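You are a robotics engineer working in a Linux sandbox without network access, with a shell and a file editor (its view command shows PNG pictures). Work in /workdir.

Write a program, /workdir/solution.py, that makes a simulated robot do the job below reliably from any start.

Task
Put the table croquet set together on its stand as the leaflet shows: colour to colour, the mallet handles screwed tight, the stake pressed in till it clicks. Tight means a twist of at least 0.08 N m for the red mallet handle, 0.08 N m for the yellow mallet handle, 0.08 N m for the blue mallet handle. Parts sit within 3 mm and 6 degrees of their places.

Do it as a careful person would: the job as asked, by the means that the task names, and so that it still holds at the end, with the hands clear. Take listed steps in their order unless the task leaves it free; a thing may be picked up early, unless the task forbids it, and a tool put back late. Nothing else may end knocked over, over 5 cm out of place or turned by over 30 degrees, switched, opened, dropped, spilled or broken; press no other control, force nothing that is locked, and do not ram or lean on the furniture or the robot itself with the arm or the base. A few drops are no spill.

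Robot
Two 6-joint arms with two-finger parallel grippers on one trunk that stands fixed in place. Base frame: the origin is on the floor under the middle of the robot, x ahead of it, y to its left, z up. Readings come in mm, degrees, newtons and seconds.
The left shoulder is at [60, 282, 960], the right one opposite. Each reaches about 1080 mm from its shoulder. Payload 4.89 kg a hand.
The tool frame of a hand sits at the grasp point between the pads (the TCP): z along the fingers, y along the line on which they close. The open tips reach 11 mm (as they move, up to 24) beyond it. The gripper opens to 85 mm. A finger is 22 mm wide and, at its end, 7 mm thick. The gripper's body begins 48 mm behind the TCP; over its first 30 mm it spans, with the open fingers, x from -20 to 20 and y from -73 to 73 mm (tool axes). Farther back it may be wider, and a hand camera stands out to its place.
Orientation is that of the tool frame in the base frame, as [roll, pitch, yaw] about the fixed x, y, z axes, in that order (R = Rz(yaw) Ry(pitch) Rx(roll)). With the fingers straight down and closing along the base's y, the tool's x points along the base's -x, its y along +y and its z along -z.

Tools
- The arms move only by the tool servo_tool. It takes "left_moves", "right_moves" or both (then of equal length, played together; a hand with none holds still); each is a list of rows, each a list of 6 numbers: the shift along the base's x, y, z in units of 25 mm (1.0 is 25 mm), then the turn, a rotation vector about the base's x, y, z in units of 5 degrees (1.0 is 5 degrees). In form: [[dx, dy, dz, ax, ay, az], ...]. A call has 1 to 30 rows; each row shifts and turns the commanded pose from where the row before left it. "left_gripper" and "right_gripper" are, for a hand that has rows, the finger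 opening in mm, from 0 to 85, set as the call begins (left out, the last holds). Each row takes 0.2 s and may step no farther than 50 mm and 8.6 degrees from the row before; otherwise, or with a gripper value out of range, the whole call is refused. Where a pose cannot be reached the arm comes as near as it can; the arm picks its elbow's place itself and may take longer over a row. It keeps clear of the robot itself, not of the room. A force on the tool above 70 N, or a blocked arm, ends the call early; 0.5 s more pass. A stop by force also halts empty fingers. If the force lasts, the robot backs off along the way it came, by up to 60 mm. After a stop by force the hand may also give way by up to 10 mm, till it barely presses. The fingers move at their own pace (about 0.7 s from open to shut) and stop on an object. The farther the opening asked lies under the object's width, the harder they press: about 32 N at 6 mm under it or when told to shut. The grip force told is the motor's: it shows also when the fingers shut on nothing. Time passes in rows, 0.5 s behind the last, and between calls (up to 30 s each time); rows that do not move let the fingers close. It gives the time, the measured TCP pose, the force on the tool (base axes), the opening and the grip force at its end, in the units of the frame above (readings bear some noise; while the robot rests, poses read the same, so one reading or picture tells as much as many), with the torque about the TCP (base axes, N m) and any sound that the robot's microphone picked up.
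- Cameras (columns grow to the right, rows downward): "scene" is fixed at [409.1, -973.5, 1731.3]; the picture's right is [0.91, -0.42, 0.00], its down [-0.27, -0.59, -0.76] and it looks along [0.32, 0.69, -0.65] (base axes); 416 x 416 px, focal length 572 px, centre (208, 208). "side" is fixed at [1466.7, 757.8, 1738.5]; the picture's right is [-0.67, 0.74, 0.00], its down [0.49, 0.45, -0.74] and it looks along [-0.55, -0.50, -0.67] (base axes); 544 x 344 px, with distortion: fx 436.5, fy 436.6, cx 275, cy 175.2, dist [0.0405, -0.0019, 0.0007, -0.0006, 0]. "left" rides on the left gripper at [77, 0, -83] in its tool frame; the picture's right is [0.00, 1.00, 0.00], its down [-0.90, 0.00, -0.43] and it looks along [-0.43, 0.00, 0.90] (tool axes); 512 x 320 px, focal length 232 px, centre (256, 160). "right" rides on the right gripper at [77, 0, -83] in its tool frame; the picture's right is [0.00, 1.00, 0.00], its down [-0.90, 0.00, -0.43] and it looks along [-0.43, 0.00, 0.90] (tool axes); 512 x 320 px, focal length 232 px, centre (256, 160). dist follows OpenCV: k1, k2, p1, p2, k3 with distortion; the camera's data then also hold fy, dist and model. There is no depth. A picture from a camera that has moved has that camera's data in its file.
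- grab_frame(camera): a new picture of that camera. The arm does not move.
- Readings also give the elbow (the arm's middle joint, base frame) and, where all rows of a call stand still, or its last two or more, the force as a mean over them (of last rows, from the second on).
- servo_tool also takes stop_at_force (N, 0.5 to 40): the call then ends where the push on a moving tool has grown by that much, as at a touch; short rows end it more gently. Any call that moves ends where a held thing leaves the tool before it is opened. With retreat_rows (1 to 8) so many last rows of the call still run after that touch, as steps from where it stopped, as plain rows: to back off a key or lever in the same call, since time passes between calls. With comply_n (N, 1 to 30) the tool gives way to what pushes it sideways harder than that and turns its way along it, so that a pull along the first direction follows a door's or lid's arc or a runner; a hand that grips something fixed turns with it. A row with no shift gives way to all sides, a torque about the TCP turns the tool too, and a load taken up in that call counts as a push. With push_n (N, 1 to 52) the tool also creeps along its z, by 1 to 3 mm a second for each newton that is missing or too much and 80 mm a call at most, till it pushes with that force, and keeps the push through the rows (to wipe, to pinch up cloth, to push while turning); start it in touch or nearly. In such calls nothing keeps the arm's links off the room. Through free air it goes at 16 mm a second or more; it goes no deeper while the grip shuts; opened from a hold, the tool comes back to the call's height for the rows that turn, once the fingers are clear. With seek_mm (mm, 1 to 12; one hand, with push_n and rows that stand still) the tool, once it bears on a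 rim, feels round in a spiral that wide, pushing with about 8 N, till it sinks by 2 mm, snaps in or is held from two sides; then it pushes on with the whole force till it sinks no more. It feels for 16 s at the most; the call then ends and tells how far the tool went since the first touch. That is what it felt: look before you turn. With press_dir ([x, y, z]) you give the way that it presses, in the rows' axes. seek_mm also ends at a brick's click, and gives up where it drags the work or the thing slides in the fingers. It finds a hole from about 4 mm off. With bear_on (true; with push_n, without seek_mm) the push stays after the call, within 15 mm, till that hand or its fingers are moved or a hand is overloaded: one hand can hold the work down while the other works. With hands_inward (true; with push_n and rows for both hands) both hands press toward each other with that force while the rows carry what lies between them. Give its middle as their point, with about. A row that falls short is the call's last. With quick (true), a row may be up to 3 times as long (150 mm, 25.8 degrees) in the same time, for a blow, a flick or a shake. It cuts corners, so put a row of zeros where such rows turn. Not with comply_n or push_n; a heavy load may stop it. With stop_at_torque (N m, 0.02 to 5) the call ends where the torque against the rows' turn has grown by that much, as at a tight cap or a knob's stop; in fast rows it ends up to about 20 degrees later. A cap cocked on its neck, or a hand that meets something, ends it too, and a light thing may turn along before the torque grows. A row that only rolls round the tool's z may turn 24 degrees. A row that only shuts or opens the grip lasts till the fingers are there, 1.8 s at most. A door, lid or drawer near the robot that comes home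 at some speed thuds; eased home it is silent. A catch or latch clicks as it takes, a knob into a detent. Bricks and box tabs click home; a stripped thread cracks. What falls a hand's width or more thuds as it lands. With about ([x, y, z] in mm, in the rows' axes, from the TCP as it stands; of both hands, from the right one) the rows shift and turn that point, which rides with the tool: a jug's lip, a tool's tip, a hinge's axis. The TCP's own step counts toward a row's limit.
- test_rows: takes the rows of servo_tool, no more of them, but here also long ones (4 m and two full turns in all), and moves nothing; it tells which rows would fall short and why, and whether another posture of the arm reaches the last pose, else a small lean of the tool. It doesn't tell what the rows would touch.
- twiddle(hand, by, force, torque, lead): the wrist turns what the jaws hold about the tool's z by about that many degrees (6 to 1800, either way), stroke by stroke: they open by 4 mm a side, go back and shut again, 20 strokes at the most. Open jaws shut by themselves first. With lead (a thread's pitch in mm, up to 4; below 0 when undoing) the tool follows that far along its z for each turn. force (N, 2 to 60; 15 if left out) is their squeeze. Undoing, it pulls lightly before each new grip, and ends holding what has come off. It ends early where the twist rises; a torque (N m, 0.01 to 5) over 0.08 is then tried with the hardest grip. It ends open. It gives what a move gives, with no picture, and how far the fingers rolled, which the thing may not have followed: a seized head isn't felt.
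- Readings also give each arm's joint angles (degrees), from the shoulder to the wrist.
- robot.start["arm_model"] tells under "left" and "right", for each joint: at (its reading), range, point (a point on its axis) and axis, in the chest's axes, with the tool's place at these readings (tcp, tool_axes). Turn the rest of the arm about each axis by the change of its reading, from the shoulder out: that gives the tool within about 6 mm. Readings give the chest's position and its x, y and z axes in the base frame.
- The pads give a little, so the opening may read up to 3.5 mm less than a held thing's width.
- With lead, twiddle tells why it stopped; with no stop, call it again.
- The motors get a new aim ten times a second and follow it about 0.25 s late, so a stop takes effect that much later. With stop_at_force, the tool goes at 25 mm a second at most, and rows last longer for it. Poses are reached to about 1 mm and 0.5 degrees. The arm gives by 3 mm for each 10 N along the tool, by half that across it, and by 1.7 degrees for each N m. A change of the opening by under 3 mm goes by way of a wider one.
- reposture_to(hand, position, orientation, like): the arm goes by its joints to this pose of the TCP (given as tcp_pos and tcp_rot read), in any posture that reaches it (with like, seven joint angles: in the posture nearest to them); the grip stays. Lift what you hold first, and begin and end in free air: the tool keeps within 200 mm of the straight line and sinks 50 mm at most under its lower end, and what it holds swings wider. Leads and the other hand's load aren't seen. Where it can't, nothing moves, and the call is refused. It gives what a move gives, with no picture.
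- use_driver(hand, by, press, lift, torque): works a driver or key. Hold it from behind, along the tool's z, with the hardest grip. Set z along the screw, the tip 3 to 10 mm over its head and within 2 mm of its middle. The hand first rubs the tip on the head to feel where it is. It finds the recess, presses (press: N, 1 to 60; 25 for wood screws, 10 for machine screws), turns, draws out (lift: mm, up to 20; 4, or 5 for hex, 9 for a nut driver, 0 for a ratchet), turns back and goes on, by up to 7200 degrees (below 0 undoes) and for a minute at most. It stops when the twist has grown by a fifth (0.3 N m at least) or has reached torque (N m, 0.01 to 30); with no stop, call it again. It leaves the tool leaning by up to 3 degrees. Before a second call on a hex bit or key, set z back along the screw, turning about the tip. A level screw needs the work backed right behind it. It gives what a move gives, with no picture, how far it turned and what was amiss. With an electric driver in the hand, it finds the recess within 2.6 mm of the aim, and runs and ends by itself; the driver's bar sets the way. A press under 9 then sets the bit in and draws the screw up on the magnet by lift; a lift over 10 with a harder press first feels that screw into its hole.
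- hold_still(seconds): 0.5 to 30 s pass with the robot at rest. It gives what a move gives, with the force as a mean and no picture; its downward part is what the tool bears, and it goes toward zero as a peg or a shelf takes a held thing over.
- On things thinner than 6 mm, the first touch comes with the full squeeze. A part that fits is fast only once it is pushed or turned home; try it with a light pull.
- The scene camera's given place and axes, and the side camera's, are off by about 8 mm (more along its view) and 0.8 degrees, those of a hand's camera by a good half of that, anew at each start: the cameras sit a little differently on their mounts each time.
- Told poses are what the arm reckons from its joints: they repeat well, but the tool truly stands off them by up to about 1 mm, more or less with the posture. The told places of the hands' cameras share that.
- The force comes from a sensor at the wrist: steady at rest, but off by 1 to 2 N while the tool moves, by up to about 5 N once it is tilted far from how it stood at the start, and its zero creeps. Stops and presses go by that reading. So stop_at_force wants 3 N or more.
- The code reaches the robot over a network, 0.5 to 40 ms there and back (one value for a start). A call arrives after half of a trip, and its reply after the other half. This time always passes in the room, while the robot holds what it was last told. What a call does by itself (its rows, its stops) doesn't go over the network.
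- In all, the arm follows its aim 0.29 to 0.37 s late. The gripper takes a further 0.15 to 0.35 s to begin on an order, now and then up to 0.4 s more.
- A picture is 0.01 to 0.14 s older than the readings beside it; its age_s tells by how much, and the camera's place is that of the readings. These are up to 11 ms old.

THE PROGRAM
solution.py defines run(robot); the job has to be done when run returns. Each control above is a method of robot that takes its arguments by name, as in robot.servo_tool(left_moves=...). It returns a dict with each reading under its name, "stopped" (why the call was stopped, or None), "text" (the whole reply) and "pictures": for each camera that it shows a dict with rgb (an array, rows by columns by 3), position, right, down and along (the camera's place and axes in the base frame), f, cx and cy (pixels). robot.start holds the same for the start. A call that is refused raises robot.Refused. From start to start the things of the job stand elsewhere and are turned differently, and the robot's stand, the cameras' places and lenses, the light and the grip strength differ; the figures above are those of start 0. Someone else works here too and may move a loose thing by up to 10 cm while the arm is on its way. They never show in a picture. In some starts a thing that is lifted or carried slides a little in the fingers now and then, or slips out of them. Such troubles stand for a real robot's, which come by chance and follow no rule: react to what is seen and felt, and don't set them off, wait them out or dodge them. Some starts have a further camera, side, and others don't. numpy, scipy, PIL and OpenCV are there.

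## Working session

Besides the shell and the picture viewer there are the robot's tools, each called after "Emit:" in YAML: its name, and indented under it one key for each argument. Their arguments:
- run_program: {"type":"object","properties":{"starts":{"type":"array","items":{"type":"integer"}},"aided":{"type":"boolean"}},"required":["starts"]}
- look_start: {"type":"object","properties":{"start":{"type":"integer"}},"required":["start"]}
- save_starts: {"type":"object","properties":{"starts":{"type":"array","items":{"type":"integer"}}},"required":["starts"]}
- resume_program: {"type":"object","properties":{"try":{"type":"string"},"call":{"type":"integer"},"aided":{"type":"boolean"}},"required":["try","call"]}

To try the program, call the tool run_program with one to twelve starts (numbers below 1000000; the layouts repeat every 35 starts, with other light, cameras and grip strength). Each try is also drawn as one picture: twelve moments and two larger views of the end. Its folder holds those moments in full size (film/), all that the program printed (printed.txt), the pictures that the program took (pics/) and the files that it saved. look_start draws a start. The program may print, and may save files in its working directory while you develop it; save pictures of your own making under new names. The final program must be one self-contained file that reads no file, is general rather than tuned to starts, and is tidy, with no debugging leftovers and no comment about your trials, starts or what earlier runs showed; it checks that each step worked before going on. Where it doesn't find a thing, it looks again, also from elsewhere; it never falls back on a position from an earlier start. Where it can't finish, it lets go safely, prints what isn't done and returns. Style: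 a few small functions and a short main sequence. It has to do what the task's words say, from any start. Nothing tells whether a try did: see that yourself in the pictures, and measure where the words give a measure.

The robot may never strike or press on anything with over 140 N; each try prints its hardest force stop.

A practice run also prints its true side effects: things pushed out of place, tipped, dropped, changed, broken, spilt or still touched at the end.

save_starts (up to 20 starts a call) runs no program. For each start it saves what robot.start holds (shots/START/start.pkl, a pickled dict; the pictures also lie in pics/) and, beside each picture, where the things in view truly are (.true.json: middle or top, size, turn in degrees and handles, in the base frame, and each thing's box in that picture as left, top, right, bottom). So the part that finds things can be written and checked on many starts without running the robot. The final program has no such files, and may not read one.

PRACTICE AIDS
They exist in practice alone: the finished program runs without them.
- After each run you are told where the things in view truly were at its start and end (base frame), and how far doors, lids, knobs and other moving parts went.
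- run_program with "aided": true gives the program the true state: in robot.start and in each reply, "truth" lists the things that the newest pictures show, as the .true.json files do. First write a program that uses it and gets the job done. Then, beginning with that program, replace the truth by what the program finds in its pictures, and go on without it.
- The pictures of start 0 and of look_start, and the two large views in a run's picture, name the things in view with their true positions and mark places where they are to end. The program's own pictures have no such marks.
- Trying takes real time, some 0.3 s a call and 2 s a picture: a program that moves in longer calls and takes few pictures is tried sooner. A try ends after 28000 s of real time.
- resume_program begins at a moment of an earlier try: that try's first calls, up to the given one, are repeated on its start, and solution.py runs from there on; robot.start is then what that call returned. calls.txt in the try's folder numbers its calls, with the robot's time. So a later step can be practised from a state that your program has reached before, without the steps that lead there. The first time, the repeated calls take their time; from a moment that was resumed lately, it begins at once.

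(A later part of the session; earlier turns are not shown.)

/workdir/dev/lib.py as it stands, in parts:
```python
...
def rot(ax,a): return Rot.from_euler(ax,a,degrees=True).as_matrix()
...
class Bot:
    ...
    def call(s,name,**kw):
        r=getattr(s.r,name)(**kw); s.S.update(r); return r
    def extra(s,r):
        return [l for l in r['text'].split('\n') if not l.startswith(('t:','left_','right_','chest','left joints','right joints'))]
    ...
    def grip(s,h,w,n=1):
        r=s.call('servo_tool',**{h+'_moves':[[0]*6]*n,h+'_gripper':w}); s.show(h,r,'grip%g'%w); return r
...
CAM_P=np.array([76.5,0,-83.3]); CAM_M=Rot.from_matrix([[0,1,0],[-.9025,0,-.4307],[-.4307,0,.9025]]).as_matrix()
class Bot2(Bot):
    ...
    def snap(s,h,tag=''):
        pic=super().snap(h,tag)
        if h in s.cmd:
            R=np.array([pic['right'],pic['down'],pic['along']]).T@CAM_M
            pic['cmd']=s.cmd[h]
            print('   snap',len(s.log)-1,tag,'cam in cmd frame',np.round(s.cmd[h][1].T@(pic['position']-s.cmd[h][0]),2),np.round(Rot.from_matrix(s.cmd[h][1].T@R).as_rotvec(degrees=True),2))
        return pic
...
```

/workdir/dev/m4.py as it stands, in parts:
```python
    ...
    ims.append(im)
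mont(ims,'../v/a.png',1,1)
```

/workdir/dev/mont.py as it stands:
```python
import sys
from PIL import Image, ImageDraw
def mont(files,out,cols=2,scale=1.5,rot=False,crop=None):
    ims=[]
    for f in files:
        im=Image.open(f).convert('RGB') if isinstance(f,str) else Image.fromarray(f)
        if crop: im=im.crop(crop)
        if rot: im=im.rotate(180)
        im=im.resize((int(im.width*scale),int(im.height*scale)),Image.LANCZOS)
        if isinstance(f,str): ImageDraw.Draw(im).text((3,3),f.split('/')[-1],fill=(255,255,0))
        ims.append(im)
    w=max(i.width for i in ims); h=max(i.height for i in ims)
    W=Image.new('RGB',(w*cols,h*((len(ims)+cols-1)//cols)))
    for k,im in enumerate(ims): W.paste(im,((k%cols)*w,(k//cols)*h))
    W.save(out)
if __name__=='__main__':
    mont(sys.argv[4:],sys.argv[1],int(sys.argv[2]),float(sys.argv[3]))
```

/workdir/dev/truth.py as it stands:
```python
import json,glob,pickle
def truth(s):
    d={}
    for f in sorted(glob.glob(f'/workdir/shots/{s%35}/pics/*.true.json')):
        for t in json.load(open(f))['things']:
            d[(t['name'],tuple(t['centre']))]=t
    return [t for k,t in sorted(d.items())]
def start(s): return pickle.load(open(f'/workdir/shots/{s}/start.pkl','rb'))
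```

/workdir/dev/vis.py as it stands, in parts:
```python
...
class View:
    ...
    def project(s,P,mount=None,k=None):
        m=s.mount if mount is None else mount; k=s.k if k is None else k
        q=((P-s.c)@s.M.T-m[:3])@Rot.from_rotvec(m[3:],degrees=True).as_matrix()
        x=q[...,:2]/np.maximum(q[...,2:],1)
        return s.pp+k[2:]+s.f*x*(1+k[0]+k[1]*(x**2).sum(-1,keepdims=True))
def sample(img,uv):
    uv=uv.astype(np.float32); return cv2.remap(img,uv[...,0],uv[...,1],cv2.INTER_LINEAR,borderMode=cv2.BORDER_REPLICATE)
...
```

View /workdir/v/a.png

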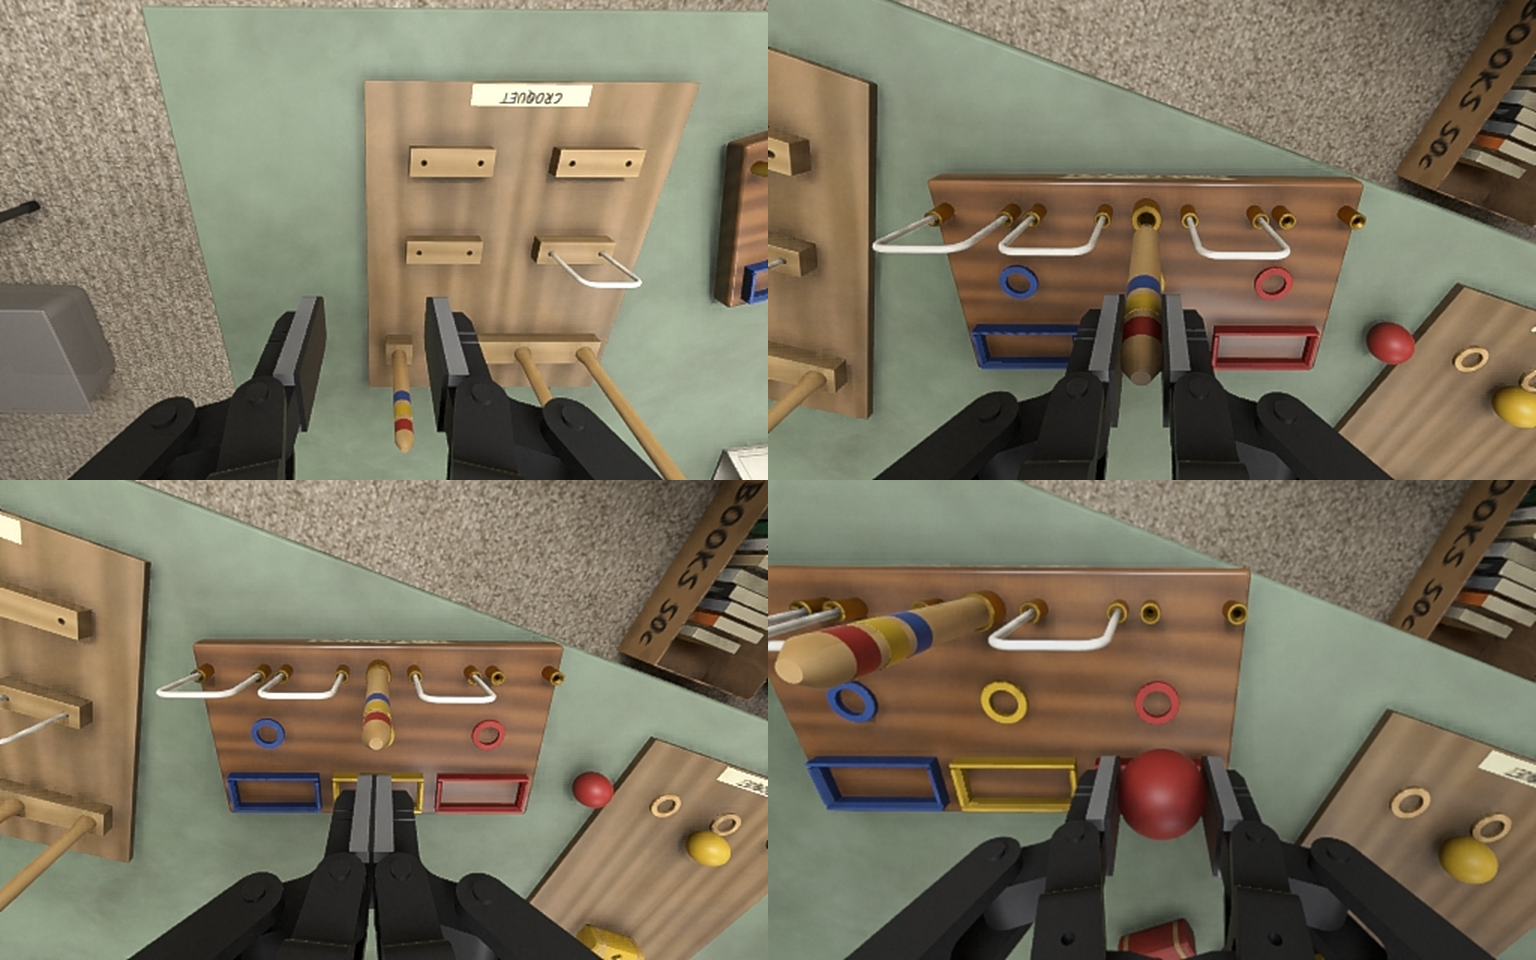

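```bash
cd /workdir/dev; cat > m5.py <<'EOF'
import pickle,sys,glob
from vis import *
from lib import rot,CAM_M,CAM_P
from mont import mont
A=pickle.load(open('/workdir/runs/018_start76/log.pkl','rb'));B=pickle.load(open('/workdir/runs/016_start76/log.pkl','rb'))
C=pickle.load(open('/workdir/runs/009_start6/log.pkl','rb'))
print([(i,c['tag'],c['hand'],np.round(c['position'])) for i,c in enumerate(C)])
def side(pic,base,z0,z1,w=14,k=5,mount=None,ex=None):
    v=View(pic); v.pp-=.5
    if mount is not None: v.mount=np.array(mount)
    d=v.c-base; d[2]=0; d/=np.linalg.norm(d); e=np.cross([0,0,1],d) if ex is None else ex
    z,s=np.meshgrid(np.arange(z0,z1,1/k),np.arange(-w,w,1/k))
    im=sample(pic['rgb'],v.project(base+s[...,None]*e+z[...,None]*np.array([0,0,1.]))).copy()
    for zz in range(0,z1,10): cv2.line(im,((zz-z0)*k,0),((zz-z0)*k,8),(255,0,255)); cv2.putText(im,str(zz),((zz-z0)*k,20),0,.35,(255,255,255))
    return im
m=[3.52,-4.68,2.57,-.17,-.04,-.08]
ims=[side(B[15],np.array([865,-430,748.5]),-10,130,mount=m),side(B[1],np.array([865,-430,748.5]),-10,130,w=20),side(B[1],np.array([865,-250,748.]),-10,215,w=20)]
u=rot('z',-71.24)@[1,0,0]
ims.append(side(B[13],np.array([624.8,-1.8,760.5]),-10,80,w=30,mount=m,ex=u))
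mont(ims,'../v/a.png',1,1)
EOF
python3 m5.py; python3 - <<'EOF'
import sys,pickle,glob; sys.path.insert(0,'/workdir/dev')
from mont import mont
import numpy as np
from PIL import Image
C=pickle.load(open('/workdir/runs/009_start6/log.pkl','rb'))
print(len(C)); print(sorted(glob.glob('/workdir/runs/018_start76/film/*')))
EOF
```

```text
[(0, 'tip', 'left', array([554., 161., 997.])), (1, 'grip', 'left', array([ 559.,  160., 1080.])), (2, 'over', 'right', array([ 638.,   71., 1062.])), (3, 'over', 'left', array([716., 283., 845.])), (4, 'touch', 'right', array([ 639.,   71., 1033.])), (5, 'touch', 'left', array([716., 283., 845.]))]
6
['/workdir/runs/018_start76/film/00_69s.png', '/workdir/runs/018_start76/film/01_82s.png', '/workdir/runs/018_start76/film/02_91s.png', '/workdir/runs/018_start76/film/03_96s.png', '/workdir/runs/018_start76/film/04_99s.png', '/workdir/runs/018_start76/film/05_102s.png', '/workdir/runs/018_start76/film/06_104s.png', '/workdir/runs/018_start76/film/07_111s.png', '/workdir/runs/018_start76/film/08_120s.png', '/workdir/runs/018_start76/film/09_130s.png', '/workdir/runs/018_start76/film/10_146s.png', '/workdir/runs/018_start76/film/11_149s.png']
```

View /workdir/v/a.png

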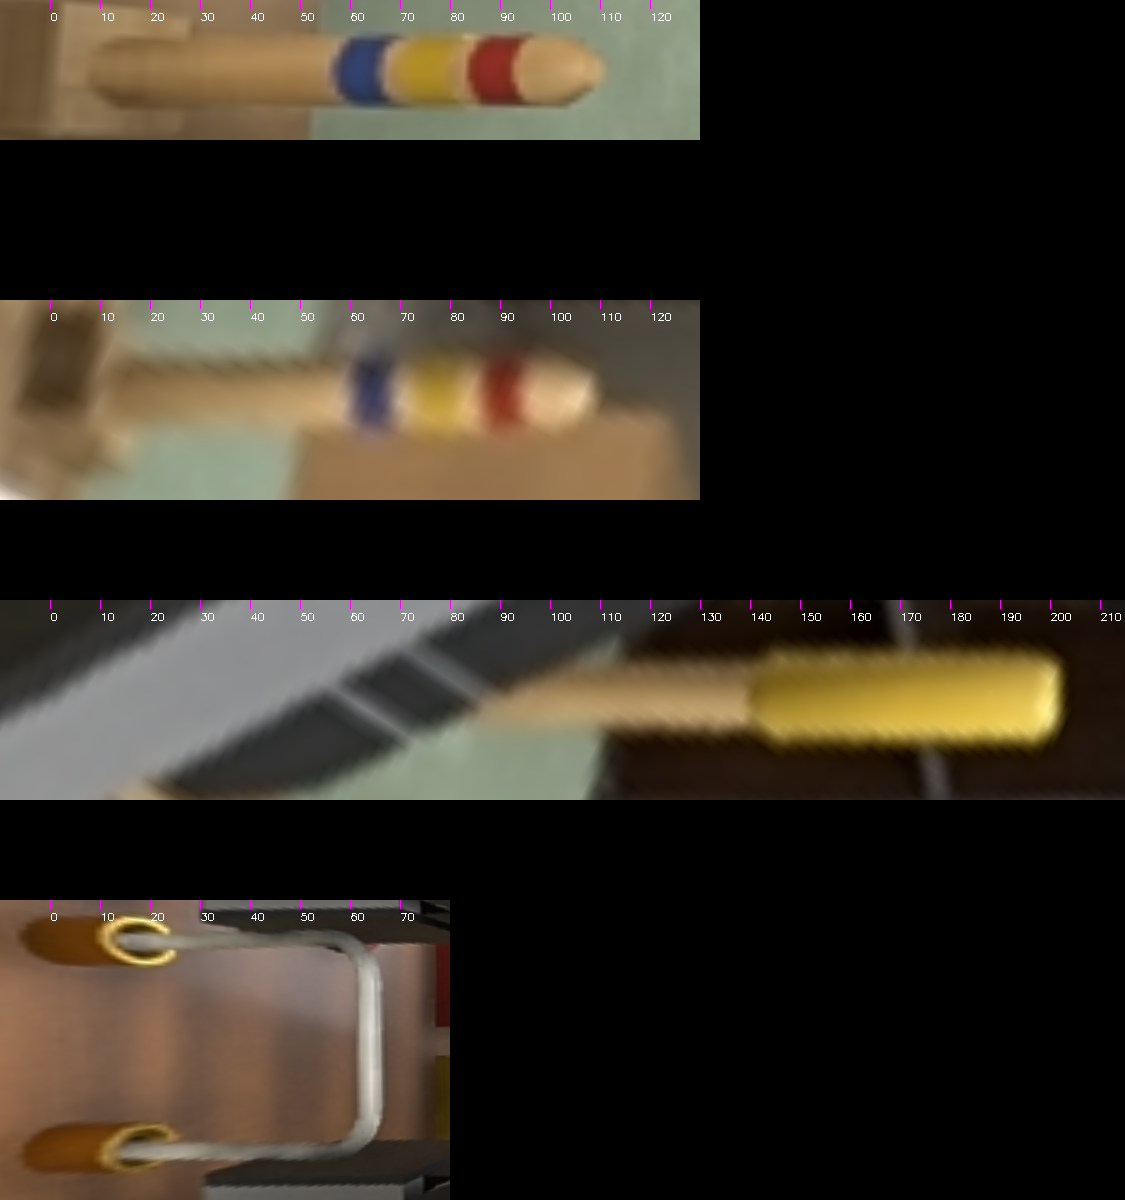

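```bash
cd /workdir; python3 - <<'EOF'
import sys,pickle,glob; sys.path.insert(0,'/workdir/dev')
from mont import mont
import numpy as np, cv2
from PIL import Image
C=pickle.load(open('/workdir/runs/009_start6/log.pkl','rb'))
D=pickle.load(open('/workdir/runs/007_start6/log.pkl','rb'))
print([(i,c['tag'],c['hand'],np.round(c['position'])) for i,c in enumerate(D)])
F=np.array(Image.open('runs/018_start76/film/08_120s.png').convert('RGB')); print(F.shape)
F=cv2.resize(F,(int(F.shape[1]*320/F.shape[0]),320))[:,:512]
mont([D[0]['rgb'],D[1]['rgb'],C[0]['rgb'],D[-1]['rgb']],'v/a.png',2,1.4)
EOF
```

```text
[(0, 'held head', 'left', array([859., 234., 942.])), (1, 'over cradle', 'left', array([719.,  64., 886.])), (2, 'in cradle', 'left', array([719.,  64., 883.])), (3, 'placed', 'left', array([719.,  64., 962.])), (4, 'held head', 'left', array([834., 188., 933.])), (5, 'over cradle', 'left', array([690., 145., 888.])), (6, 'in cradle', 'left', array([690., 145., 875.])), (7, 'placed', 'left', array([691., 145., 955.])), (8, 'over handle', 'right', array([ 788., -252., 1073.])), (9, 'at handle', 'right', array([ 789., -251., 1019.])), (10, 'lifted', 'right', array([ 789., -251., 1038.])), (11, 'lifted', 'right', array([ 789., -250., 1099.])), (12, 'over hole', 'right', array([ 668.,  -10., 1063.])), (13, 'side', 'left', array([704., 275., 821.])), (14, 'touch', 'right', array([ 668.,  -10., 1059.])), (15, 'side', 'left', array([704., 275., 821.]))]
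(400, 640, 3)
```

View /workdir/v/a.png

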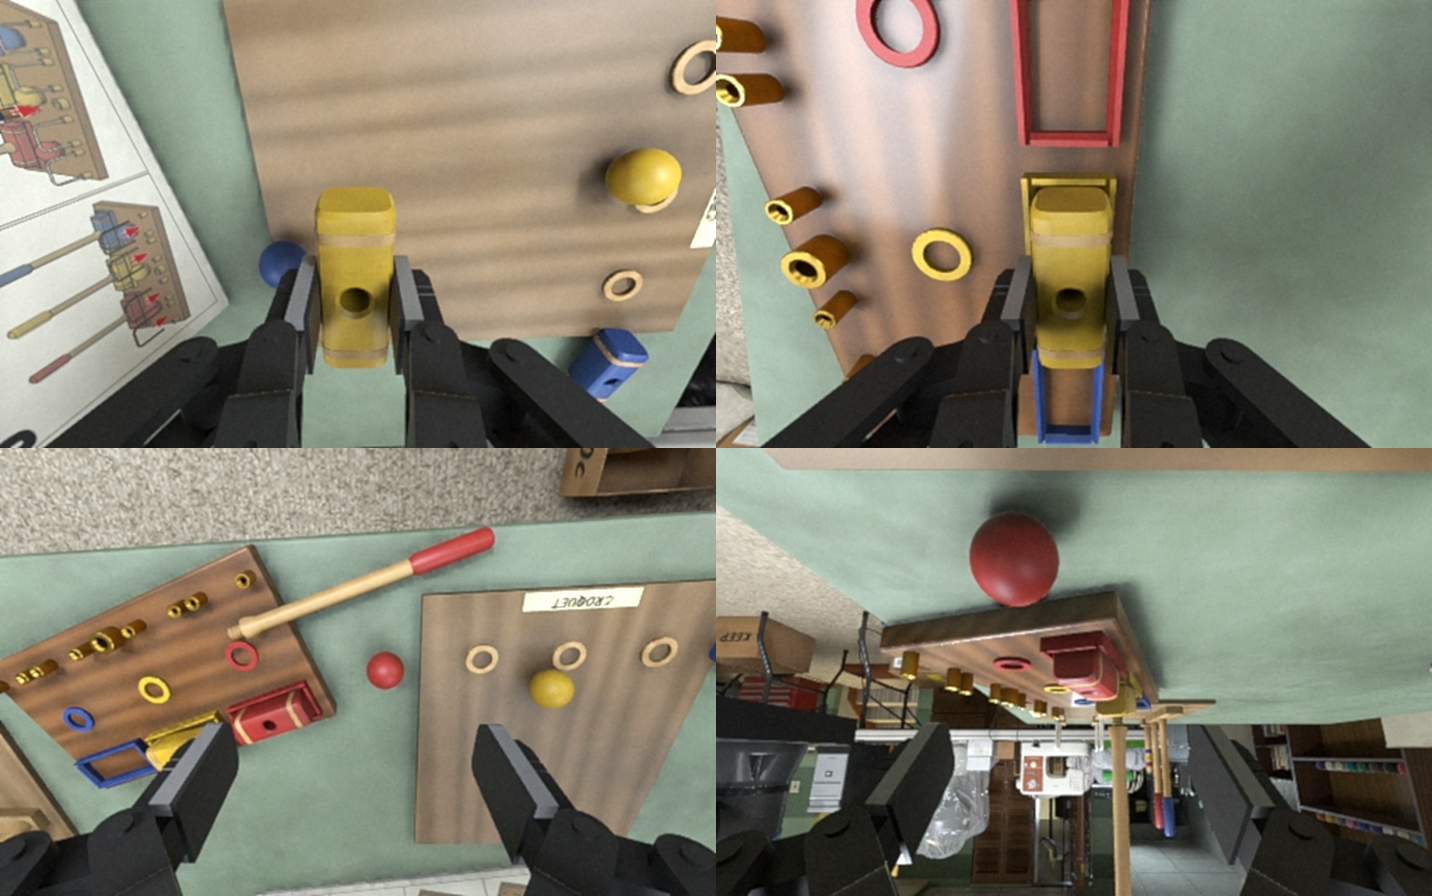

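View /workdir/runs/018_start76/film/08_120s.png

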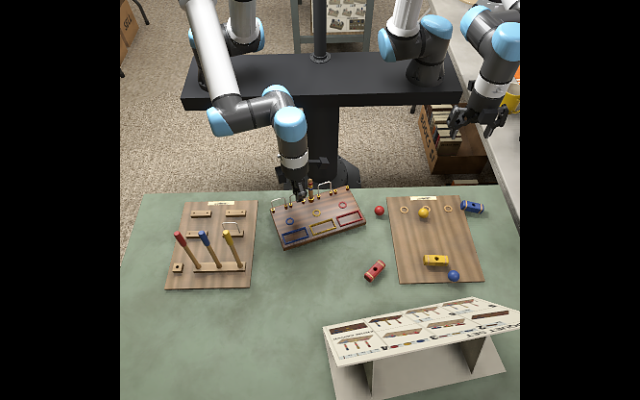

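```bash
cd /workdir/dev; cat > m6.py <<'EOF'
from truth import *
from vis import *
from lib import *
rows=[]
for s in range(35):
    S=start(s)
    for h in('left','right'):
        v=View(S['pictures'][h]); x,y=np.meshgrid(np.arange(600,1000,5.),np.arange(-600,600,5.)); uv=v.project(np.stack([x,y,x*0+740],-1)); ok=(uv[...,0]>0)&(uv[...,0]<511)&(uv[...,1]>0)&(uv[...,1]<319)
        c=sample(v.rgb,uv)[ok]; lg=np.log(c+4); a=lg[:,0]-lg[:,1]; b=lg[:,1]-lg[:,2]; g=(a<0.03)&(c[:,1]>70); w=(a>.1)&(a<.4)&(c[:,1]>70)
        if g.sum()>100: rows.append([np.median(a[g]),np.median(b[g]),np.median(c[g,1]),np.median(a[w]) if w.sum()>100 else np.nan,np.median(b[w]) if w.sum()>100 else np.nan])
    if s<3: print(S['chest position'],[np.round(j['point']).tolist() for j in S['arm_model']['right']['joints']] if 'joints' in S['arm_model']['right'] else S['arm_model']['right'].keys())
R=np.array(rows); print(len(R)); print(np.nanpercentile(R,[0,10,50,90,100],axis=0).round(2))
print({tuple(np.round(start(s)['chest position'])) for s in range(35)})
print(np.array([start(s)['left_tcp_pos']+start(s)['right_tcp_pos'] for s in range(35)]).min(0),np.array([start(s)['left_tcp_pos']+start(s)['right_tcp_pos'] for s in range(35)]).max(0))
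print(sorted({round(start(s)['pictures']['left']['f']) for s in range(35)}), start(3)['pictures']['left'].keys())
for j in start(0)['arm_model']['right']['joints']: print(j)
for j in start(0)['arm_model']['left']['joints']: print(j['range'],end='')
EOF
python3 m6.py 2>&1 | cut -c1-300
```

```text
[-0.1, -0.1, 960.0] dict_keys(['at', 'range', 'point', 'axis', 'slides', 'tcp', 'tool_axes'])
[-0.2, -0.2, 960.1] dict_keys(['at', 'range', 'point', 'axis', 'slides', 'tcp', 'tool_axes'])
[-0.1, -0.1, 960.0] dict_keys(['at', 'range', 'point', 'axis', 'slides', 'tcp', 'tool_axes'])
70
[[-1.2000e-01  1.0000e-01  1.1063e+02  1.5000e-01  2.1000e-01]
 [-1.0000e-01  1.3000e-01  1.2135e+02  1.6000e-01  2.4000e-01]
 [-5.0000e-02  1.8000e-01  1.3702e+02  2.0000e-01  2.9000e-01]
 [-2.0000e-02  2.3000e-01  1.5696e+02  2.3000e-01  3.4000e-01]
 [-0.0000e+00  2.6000e-01  1.9733e+02  2.6000e-01  3.7000e-01]]
{(np.float64(-0.0), np.float64(-0.0), np.float64(960.0))}
[ 489.9  117.7 1027.6  395.4 -605.7 1026.7] [ 708.4  485.8 1128.7  708.4  -84.1 1133.3]
[232] dict_keys(['position', 'right', 'down', 'along', 'f', 'cx', 'cy', 'age_s', 'rgb'])
Traceback (most recent call last):
  File "/workdir/dev/m6.py", line 16, in <module>
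    for j in start(0)['arm_model']['right']['joints']: print(j)
             ~~~~~~~~~~~~~~~~~~~~~~~~~~~~~~^^^^^^^^^^
KeyError: 'joints'
```

```bash
cd /workdir/dev; cat > m7.py <<'EOF'
from truth import *
from lib import *
np.set_printoptions(suppress=True,precision=2,linewidth=200)
for h in('left','right'):
    m=start(0)['arm_model'][h]
    for k in m: print(h,k,np.array(m[k]).tolist())
EOF
python3 m7.py | cut -c1-330
```

```text
left at [-0.17, 0.47, 0.0, 102.63, 103.04, 89.99, -0.14]
left range [[-170.0, 170.0], [-95.0, 112.0], [0.0, 0.0], [2.0, 164.0], [-66.0, 273.0], [-170.0, 170.0], [-175.0, 175.0]]
left point [[60.0, 420.0, 0.0], [60.4, 282.0, 0.0], [60.4, 282.0, 0.0], [63.5, 413.0, 425.0], [445.3, 414.1, 336.2], [445.7, 287.1, 336.2], [545.6, 287.4, 236.1]]
left axis [[0.0, 0.0, -1.0], [-0.003, 1.0, 0.0], [0.0, 0.0, 0.0], [-0.003, 1.0, 0.0], [0.003, -1.0, 0.0], [1.0, 0.003, -0.001], [0.001, 0.0002, 1.0]]
left slides [False, False, False, False, False, False, False]
left tcp [545.4, 287.4, 94.0]
left tool_axes [[-1.0, -0.0005, 0.001], [-0.0005, 1.0, -0.0002], [-0.001, -0.0002, -1.0]]
right at [12.56, 2.87, 0.0, 88.88, 91.76, 90.0, 12.57]
right range [[-170.0, 170.0], [-95.0, 112.0], [0.0, 0.0], [2.0, 164.0], [-66.0, 273.0], [-170.0, 170.0], [-175.0, 175.0]]
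right point [[60.0, -420.0, 0.0], [30.0, -285.3, 0.0], [30.0, -285.3, 0.0], [79.2, -408.5, 424.5], [461.7, -323.3, 412.5], [434.1, -199.4, 412.5], [531.7, -177.6, 312.6]]
right axis [[0.0, 0.0, 1.0], [-0.2175, 0.9761, 0.0], [0.0, 0.0, 0.0], [-0.2175, 0.9761, 0.0], [0.2175, -0.9761, 0.0], [-0.9761, -0.2175, -0.0003], [0.0003, 0.0001, -1.0]]
right slides [False, False, False, False, False, False, False]
right tcp [531.7, -177.6, 170.5]
right tool_axes [[-1.0, 0.0001, -0.0003], [0.0001, 1.0, 0.0001], [0.0003, 0.0001, -1.0]]
```

```bash
cd /workdir; cat runs/012_start41/calls.txt | tail -13 | tr '\n' ';'; cat > solution.py <<'EOF'
import sys; sys.path.insert(0,'/workdir/dev')
from lib import *
def run(robot):
    b=Bot2(robot); h='right'
    def T():
        X=robot.grab_frame(camera='scene')['truth']
        print('     ',[(t['centre'],t['yaw'],t['tilt']) for t in X if t['name'] in('yellow mallet handle','yellow mallet head','croquet stand')])
    def probe(sg,n):
        b.grip(h,0); out=[]
        for i in range(n):
            r=b.call('servo_tool',right_moves=[[0,0,0,0,0,-sg*.4]]+[[0]*6]*2); out.append((round(r['right_tcp_rot'][2],1),r['right_moment'][2]))
        print(sg,out,b.extra(r)); T(); b.grip(h,24)
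    T(); probe(-1,8)
    for tq in (.16,.16,.25,.4,.7):
        r=b.call('twiddle',hand=h,by=360,force=20,lead=3,torque=tq); print(tq,b.extra(r)); T()
        if tq==.16: probe(-1,8)
EOF
```

```text
64 80.6 s grab_frame;65 131.8 s twiddle;66 131.8 s grab_frame;67 131.9 s grab_frame;68 131.9 s grab_frame;69 169.1 s twiddle;70 169.1 s grab_frame;71 169.1 s grab_frame;72 169.1 s grab_frame;73 181.9 s twiddle;74 182.0 s grab_frame;75 182.0 s grab_frame;76 182.0 s grab_frame;
```

Emit:
resume_program:
  try: "012_start41"
  call: 69
  aided: true

```text
start 41: the program ran to its end; ended at 320 s after 44 calls; force stops 0; side effects: none; picture: runs/019_start41/film.png
truly, at the start (base frame, mm): croquet stand middle [697.0, -27.0, 758.0], turned -71.0 degrees; red mallet head middle [888.0, 134.0, 753.0], turned -46.0 degrees; red croquet ball middle [684.0, 170.0, 756.0], turned -159.0 degrees; yellow mallet head middle [864.0, 310.0, 761.0], turned 86.0 degrees; yellow croquet ball middle [703.0, 304.0, 764.0], turned -5.0 degrees; blue mallet head middle [681.0, 464.0, 758.0], turned -101.0 degrees; blue croquet ball middle [914.0, 349.0, 764.0], turned -109.0 degrees; wire hoop middle [679.0, -285.0, 782.0], turned -90.0 degrees; wire hoop middle [754.0, -285.0, 782.0], turned -90.0 degrees; wire hoop middle [679.0, -395.0, 782.0], turned -90.0 degrees; wire hoop middle [754.0, -395.0, 782.0], turned -90.0 degrees; red mallet handle middle [865.0, -370.0, 849.0], turned -90.0 degrees; yellow mallet handle middle [865.0, -250.0, 849.0], turned -90.0 degrees; blue mallet handle middle [865.0, -310.0, 849.0], turned -90.0 degrees; striped stake middle [865.0, -430.0, 803.0], turned -90.0 degrees; croquet parts board middle [775.0, 320.0, 746.0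], turned -90.0 degrees
truly, at the end (base frame, mm): croquet stand middle [697.0, -27.0, 758.0], turned -71.0 degrees; red mallet head middle [889.0, 133.0, 753.0], turned -46.0 degrees; red croquet ball middle [684.0, 170.0, 756.0], turned -159.0 degrees; yellow mallet head middle [744.0, -11.0, 773.0], turned -70.0 degrees; yellow croquet ball middle [703.0, 304.0, 764.0], turned -5.0 degrees; blue mallet head middle [681.0, 464.0, 758.0], turned -101.0 degrees; blue croquet ball middle [914.0, 349.0, 764.0], turned -109.0 degrees; wire hoop middle [679.0, -285.0, 782.0], turned -90.0 degrees; wire hoop middle [754.0, -285.0, 782.0], turned -90.0 degrees; wire hoop middle [679.0, -395.0, 782.0], turned -90.0 degrees; wire hoop middle [754.0, -395.0, 782.0], turned -90.0 degrees; red mallet handle middle [865.0, -370.0, 849.0], turned -90.0 degrees; yellow mallet handle middle [744.0, -11.0, 875.0], turned -88.0 degrees; blue mallet handle middle [865.0, -310.0, 849.0], turned -90.0 degrees; striped stake middle [865.0, -430.0, 803.0], turned -90.0 degrees; croquet parts board middle [775.0, 320.0, 746.0], turned -90.0 degrees
      [([697.0, -27.0, 758.0], -71.0, 0), ([744.0, -10.0, 773.0], -70.0, 0), ([744.0, -10.0, 875.0], -85.0, 0)]
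r grip0 -> [742.1, -10.9, 962.0] F [-1.1, -0.4, 0.4] M [0.04, -0.17, 0.01] o 16.1 38.6 t 170.7 []
-1 [(-123.3, -0.12), (-121.3, -0.13), (-119.4, -0.16), (-117.4, -0.15), (-115.3, -0.14), (-113.2, -0.1), (-111.3, -0.1), (-109.2, -0.1)] []
      [([697.0, -27.0, 758.0], -71.0, 0), ([744.0, -10.0, 773.0], -70.0, 0), ([743.0, -10.0, 875.0], -73.0, 0)]
r grip24 -> [742.3, -11.2, 962.1] F [-0.7, 0.0, 0.3] M [0.01, -0.11, 0.0] o 24.5 0.1 t 182.1 []
0.16 ['fingers rolled: 8.0', 'strokes: 2', 'stopped: the twist at the wrist rose to the torque asked for']
      [([697.0, -27.0, 758.0], -71.0, 0), ([744.0, -10.0, 773.0], -70.0, 0), ([744.0, -10.0, 875.0], -88.0, 0)]
r grip0 -> [742.4, -11.1, 962.0] F [-0.6, -0.6, 0.7] M [0.09, -0.11, 0.0] o 16.1 39.1 t 196.0 []
-1 [(-129.2, -0.15), (-127.3, -0.11), (-125.3, -0.1), (-123.4, -0.13), (-121.3, -0.15), (-119.4, -0.14), (-117.4, -0.13), (-115.3, -0.11)] []
      [([697.0, -27.0, 758.0], -71.0, 0), ([744.0, -10.0, 773.0], -70.0, 0), ([744.0, -10.0, 875.0], -80.0, 0)]
r grip24 -> [742.5, -11.4, 962.0] F [-1.1, 0.0, 0.2] M [0.02, -0.15, 0.0] o 24.5 0.1 t 207.3 []
0.16 ['fingers rolled: 9.0', 'strokes: 2', 'stopped: the twist at the wrist rose to the torque asked for']
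      [([697.0, -27.0, 758.0], -71.0, 0), ([744.0, -10.0, 773.0], -70.0, 0), ([744.0, -10.0, 875.0], -89.0, 0)]
r grip0 -> [742.5, -11.4, 962.0] F [-0.6, 0.2, 0.5] M [-0.05, -0.07, -0.01] o 16.1 38.6 t 221.3 []
-1 [(-126.3, -0.14), (-124.5, -0.14), (-122.6, -0.12), (-120.5, -0.16), (-118.5, -0.15), (-116.5, -0.14), (-114.5, -0.13), (-112.5, -0.1)] []
      [([697.0, -27.0, 758.0], -71.0, 0), ([744.0, -10.0, 773.0], -70.0, 0), ([744.0, -10.0, 875.0], -77.0, 0)]
r grip24 -> [742.8, -11.7, 962.1] F [-0.9, -0.2, 0.4] M [0.03, -0.15, 0.01] o 24.5 0.0 t 232.6 []
0.25 ['fingers rolled: 41.0', 'strokes: 2', 'stopped: the twist at the wrist rose to the torque asked for']
      [([697.0, -27.0, 758.0], -71.0, 0), ([744.0, -11.0, 773.0], -71.0, 0), ([744.0, -11.0, 875.0], -90.0, 0)]
0.4 ['fingers rolled: 360.0', 'strokes: 5']
      [([697.0, -27.0, 758.0], -71.0, 0), ([744.0, -10.0, 773.0], -72.0, 0), ([744.0, -10.0, 875.0], -91.0, 0)]
0.7 ['fingers rolled: 248.0', 'strokes: 4', 'stopped: it turns too hard, or the strokes slip, at about 0.25 N m']
      [([697.0, -27.0, 758.0], -71.0, 0), ([744.0, -11.0, 773.0], -70.0, 0), ([744.0, -11.0, 875.0], -88.0, 0)]
```

```bash
cd /workdir; cat $(ls -d runs/* | tail -1)/printed.txt | grep -v "^r grip" | cut -c1-230
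```

```text
      [([697.0, -27.0, 758.0], -71.0, 0), ([744.0, -10.0, 773.0], -70.0, 0), ([744.0, -10.0, 875.0], -85.0, 0)]
-1 [(-123.3, -0.12), (-121.3, -0.13), (-119.4, -0.16), (-117.4, -0.15), (-115.3, -0.14), (-113.2, -0.1), (-111.3, -0.1), (-109.2, -0.1)] []
      [([697.0, -27.0, 758.0], -71.0, 0), ([744.0, -10.0, 773.0], -70.0, 0), ([743.0, -10.0, 875.0], -73.0, 0)]
0.16 ['fingers rolled: 8.0', 'strokes: 2', 'stopped: the twist at the wrist rose to the torque asked for']
      [([697.0, -27.0, 758.0], -71.0, 0), ([744.0, -10.0, 773.0], -70.0, 0), ([744.0, -10.0, 875.0], -88.0, 0)]
-1 [(-129.2, -0.15), (-127.3, -0.11), (-125.3, -0.1), (-123.4, -0.13), (-121.3, -0.15), (-119.4, -0.14), (-117.4, -0.13), (-115.3, -0.11)] []
      [([697.0, -27.0, 758.0], -71.0, 0), ([744.0, -10.0, 773.0], -70.0, 0), ([744.0, -10.0, 875.0], -80.0, 0)]
0.16 ['fingers rolled: 9.0', 'strokes: 2', 'stopped: the twist at the wrist rose to the torque asked for']
      [([697.0, -27.0, 758.0], -71.0, 0), ([744.0, -10.0, 773.0], -70.0, 0), ([744.0, -10.0, 875.0], -89.0, 0)]
-1 [(-126.3, -0.14), (-124.5, -0.14), (-122.6, -0.12), (-120.5, -0.16), (-118.5, -0.15), (-116.5, -0.14), (-114.5, -0.13), (-112.5, -0.1)] []
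      [([697.0, -27.0, 758.0], -71.0, 0), ([744.0, -10.0, 773.0], -70.0, 0), ([744.0, -10.0, 875.0], -77.0, 0)]
0.25 ['fingers rolled: 41.0', 'strokes: 2', 'stopped: the twist at the wrist rose to the torque asked for']
      [([697.0, -27.0, 758.0], -71.0, 0), ([744.0, -11.0, 773.0], -71.0, 0), ([744.0, -11.0, 875.0], -90.0, 0)]
0.4 ['fingers rolled: 360.0', 'strokes: 5']
      [([697.0, -27.0, 758.0], -71.0, 0), ([744.0, -10.0, 773.0], -72.0, 0), ([744.0, -10.0, 875.0], -91.0, 0)]
0.7 ['fingers rolled: 248.0', 'strokes: 4', 'stopped: it turns too hard, or the strokes slip, at about 0.25 N m']
      [([697.0, -27.0, 758.0], -71.0, 0), ([744.0, -11.0, 773.0], -70.0, 0), ([744.0, -11.0, 875.0], -88.0, 0)]
```

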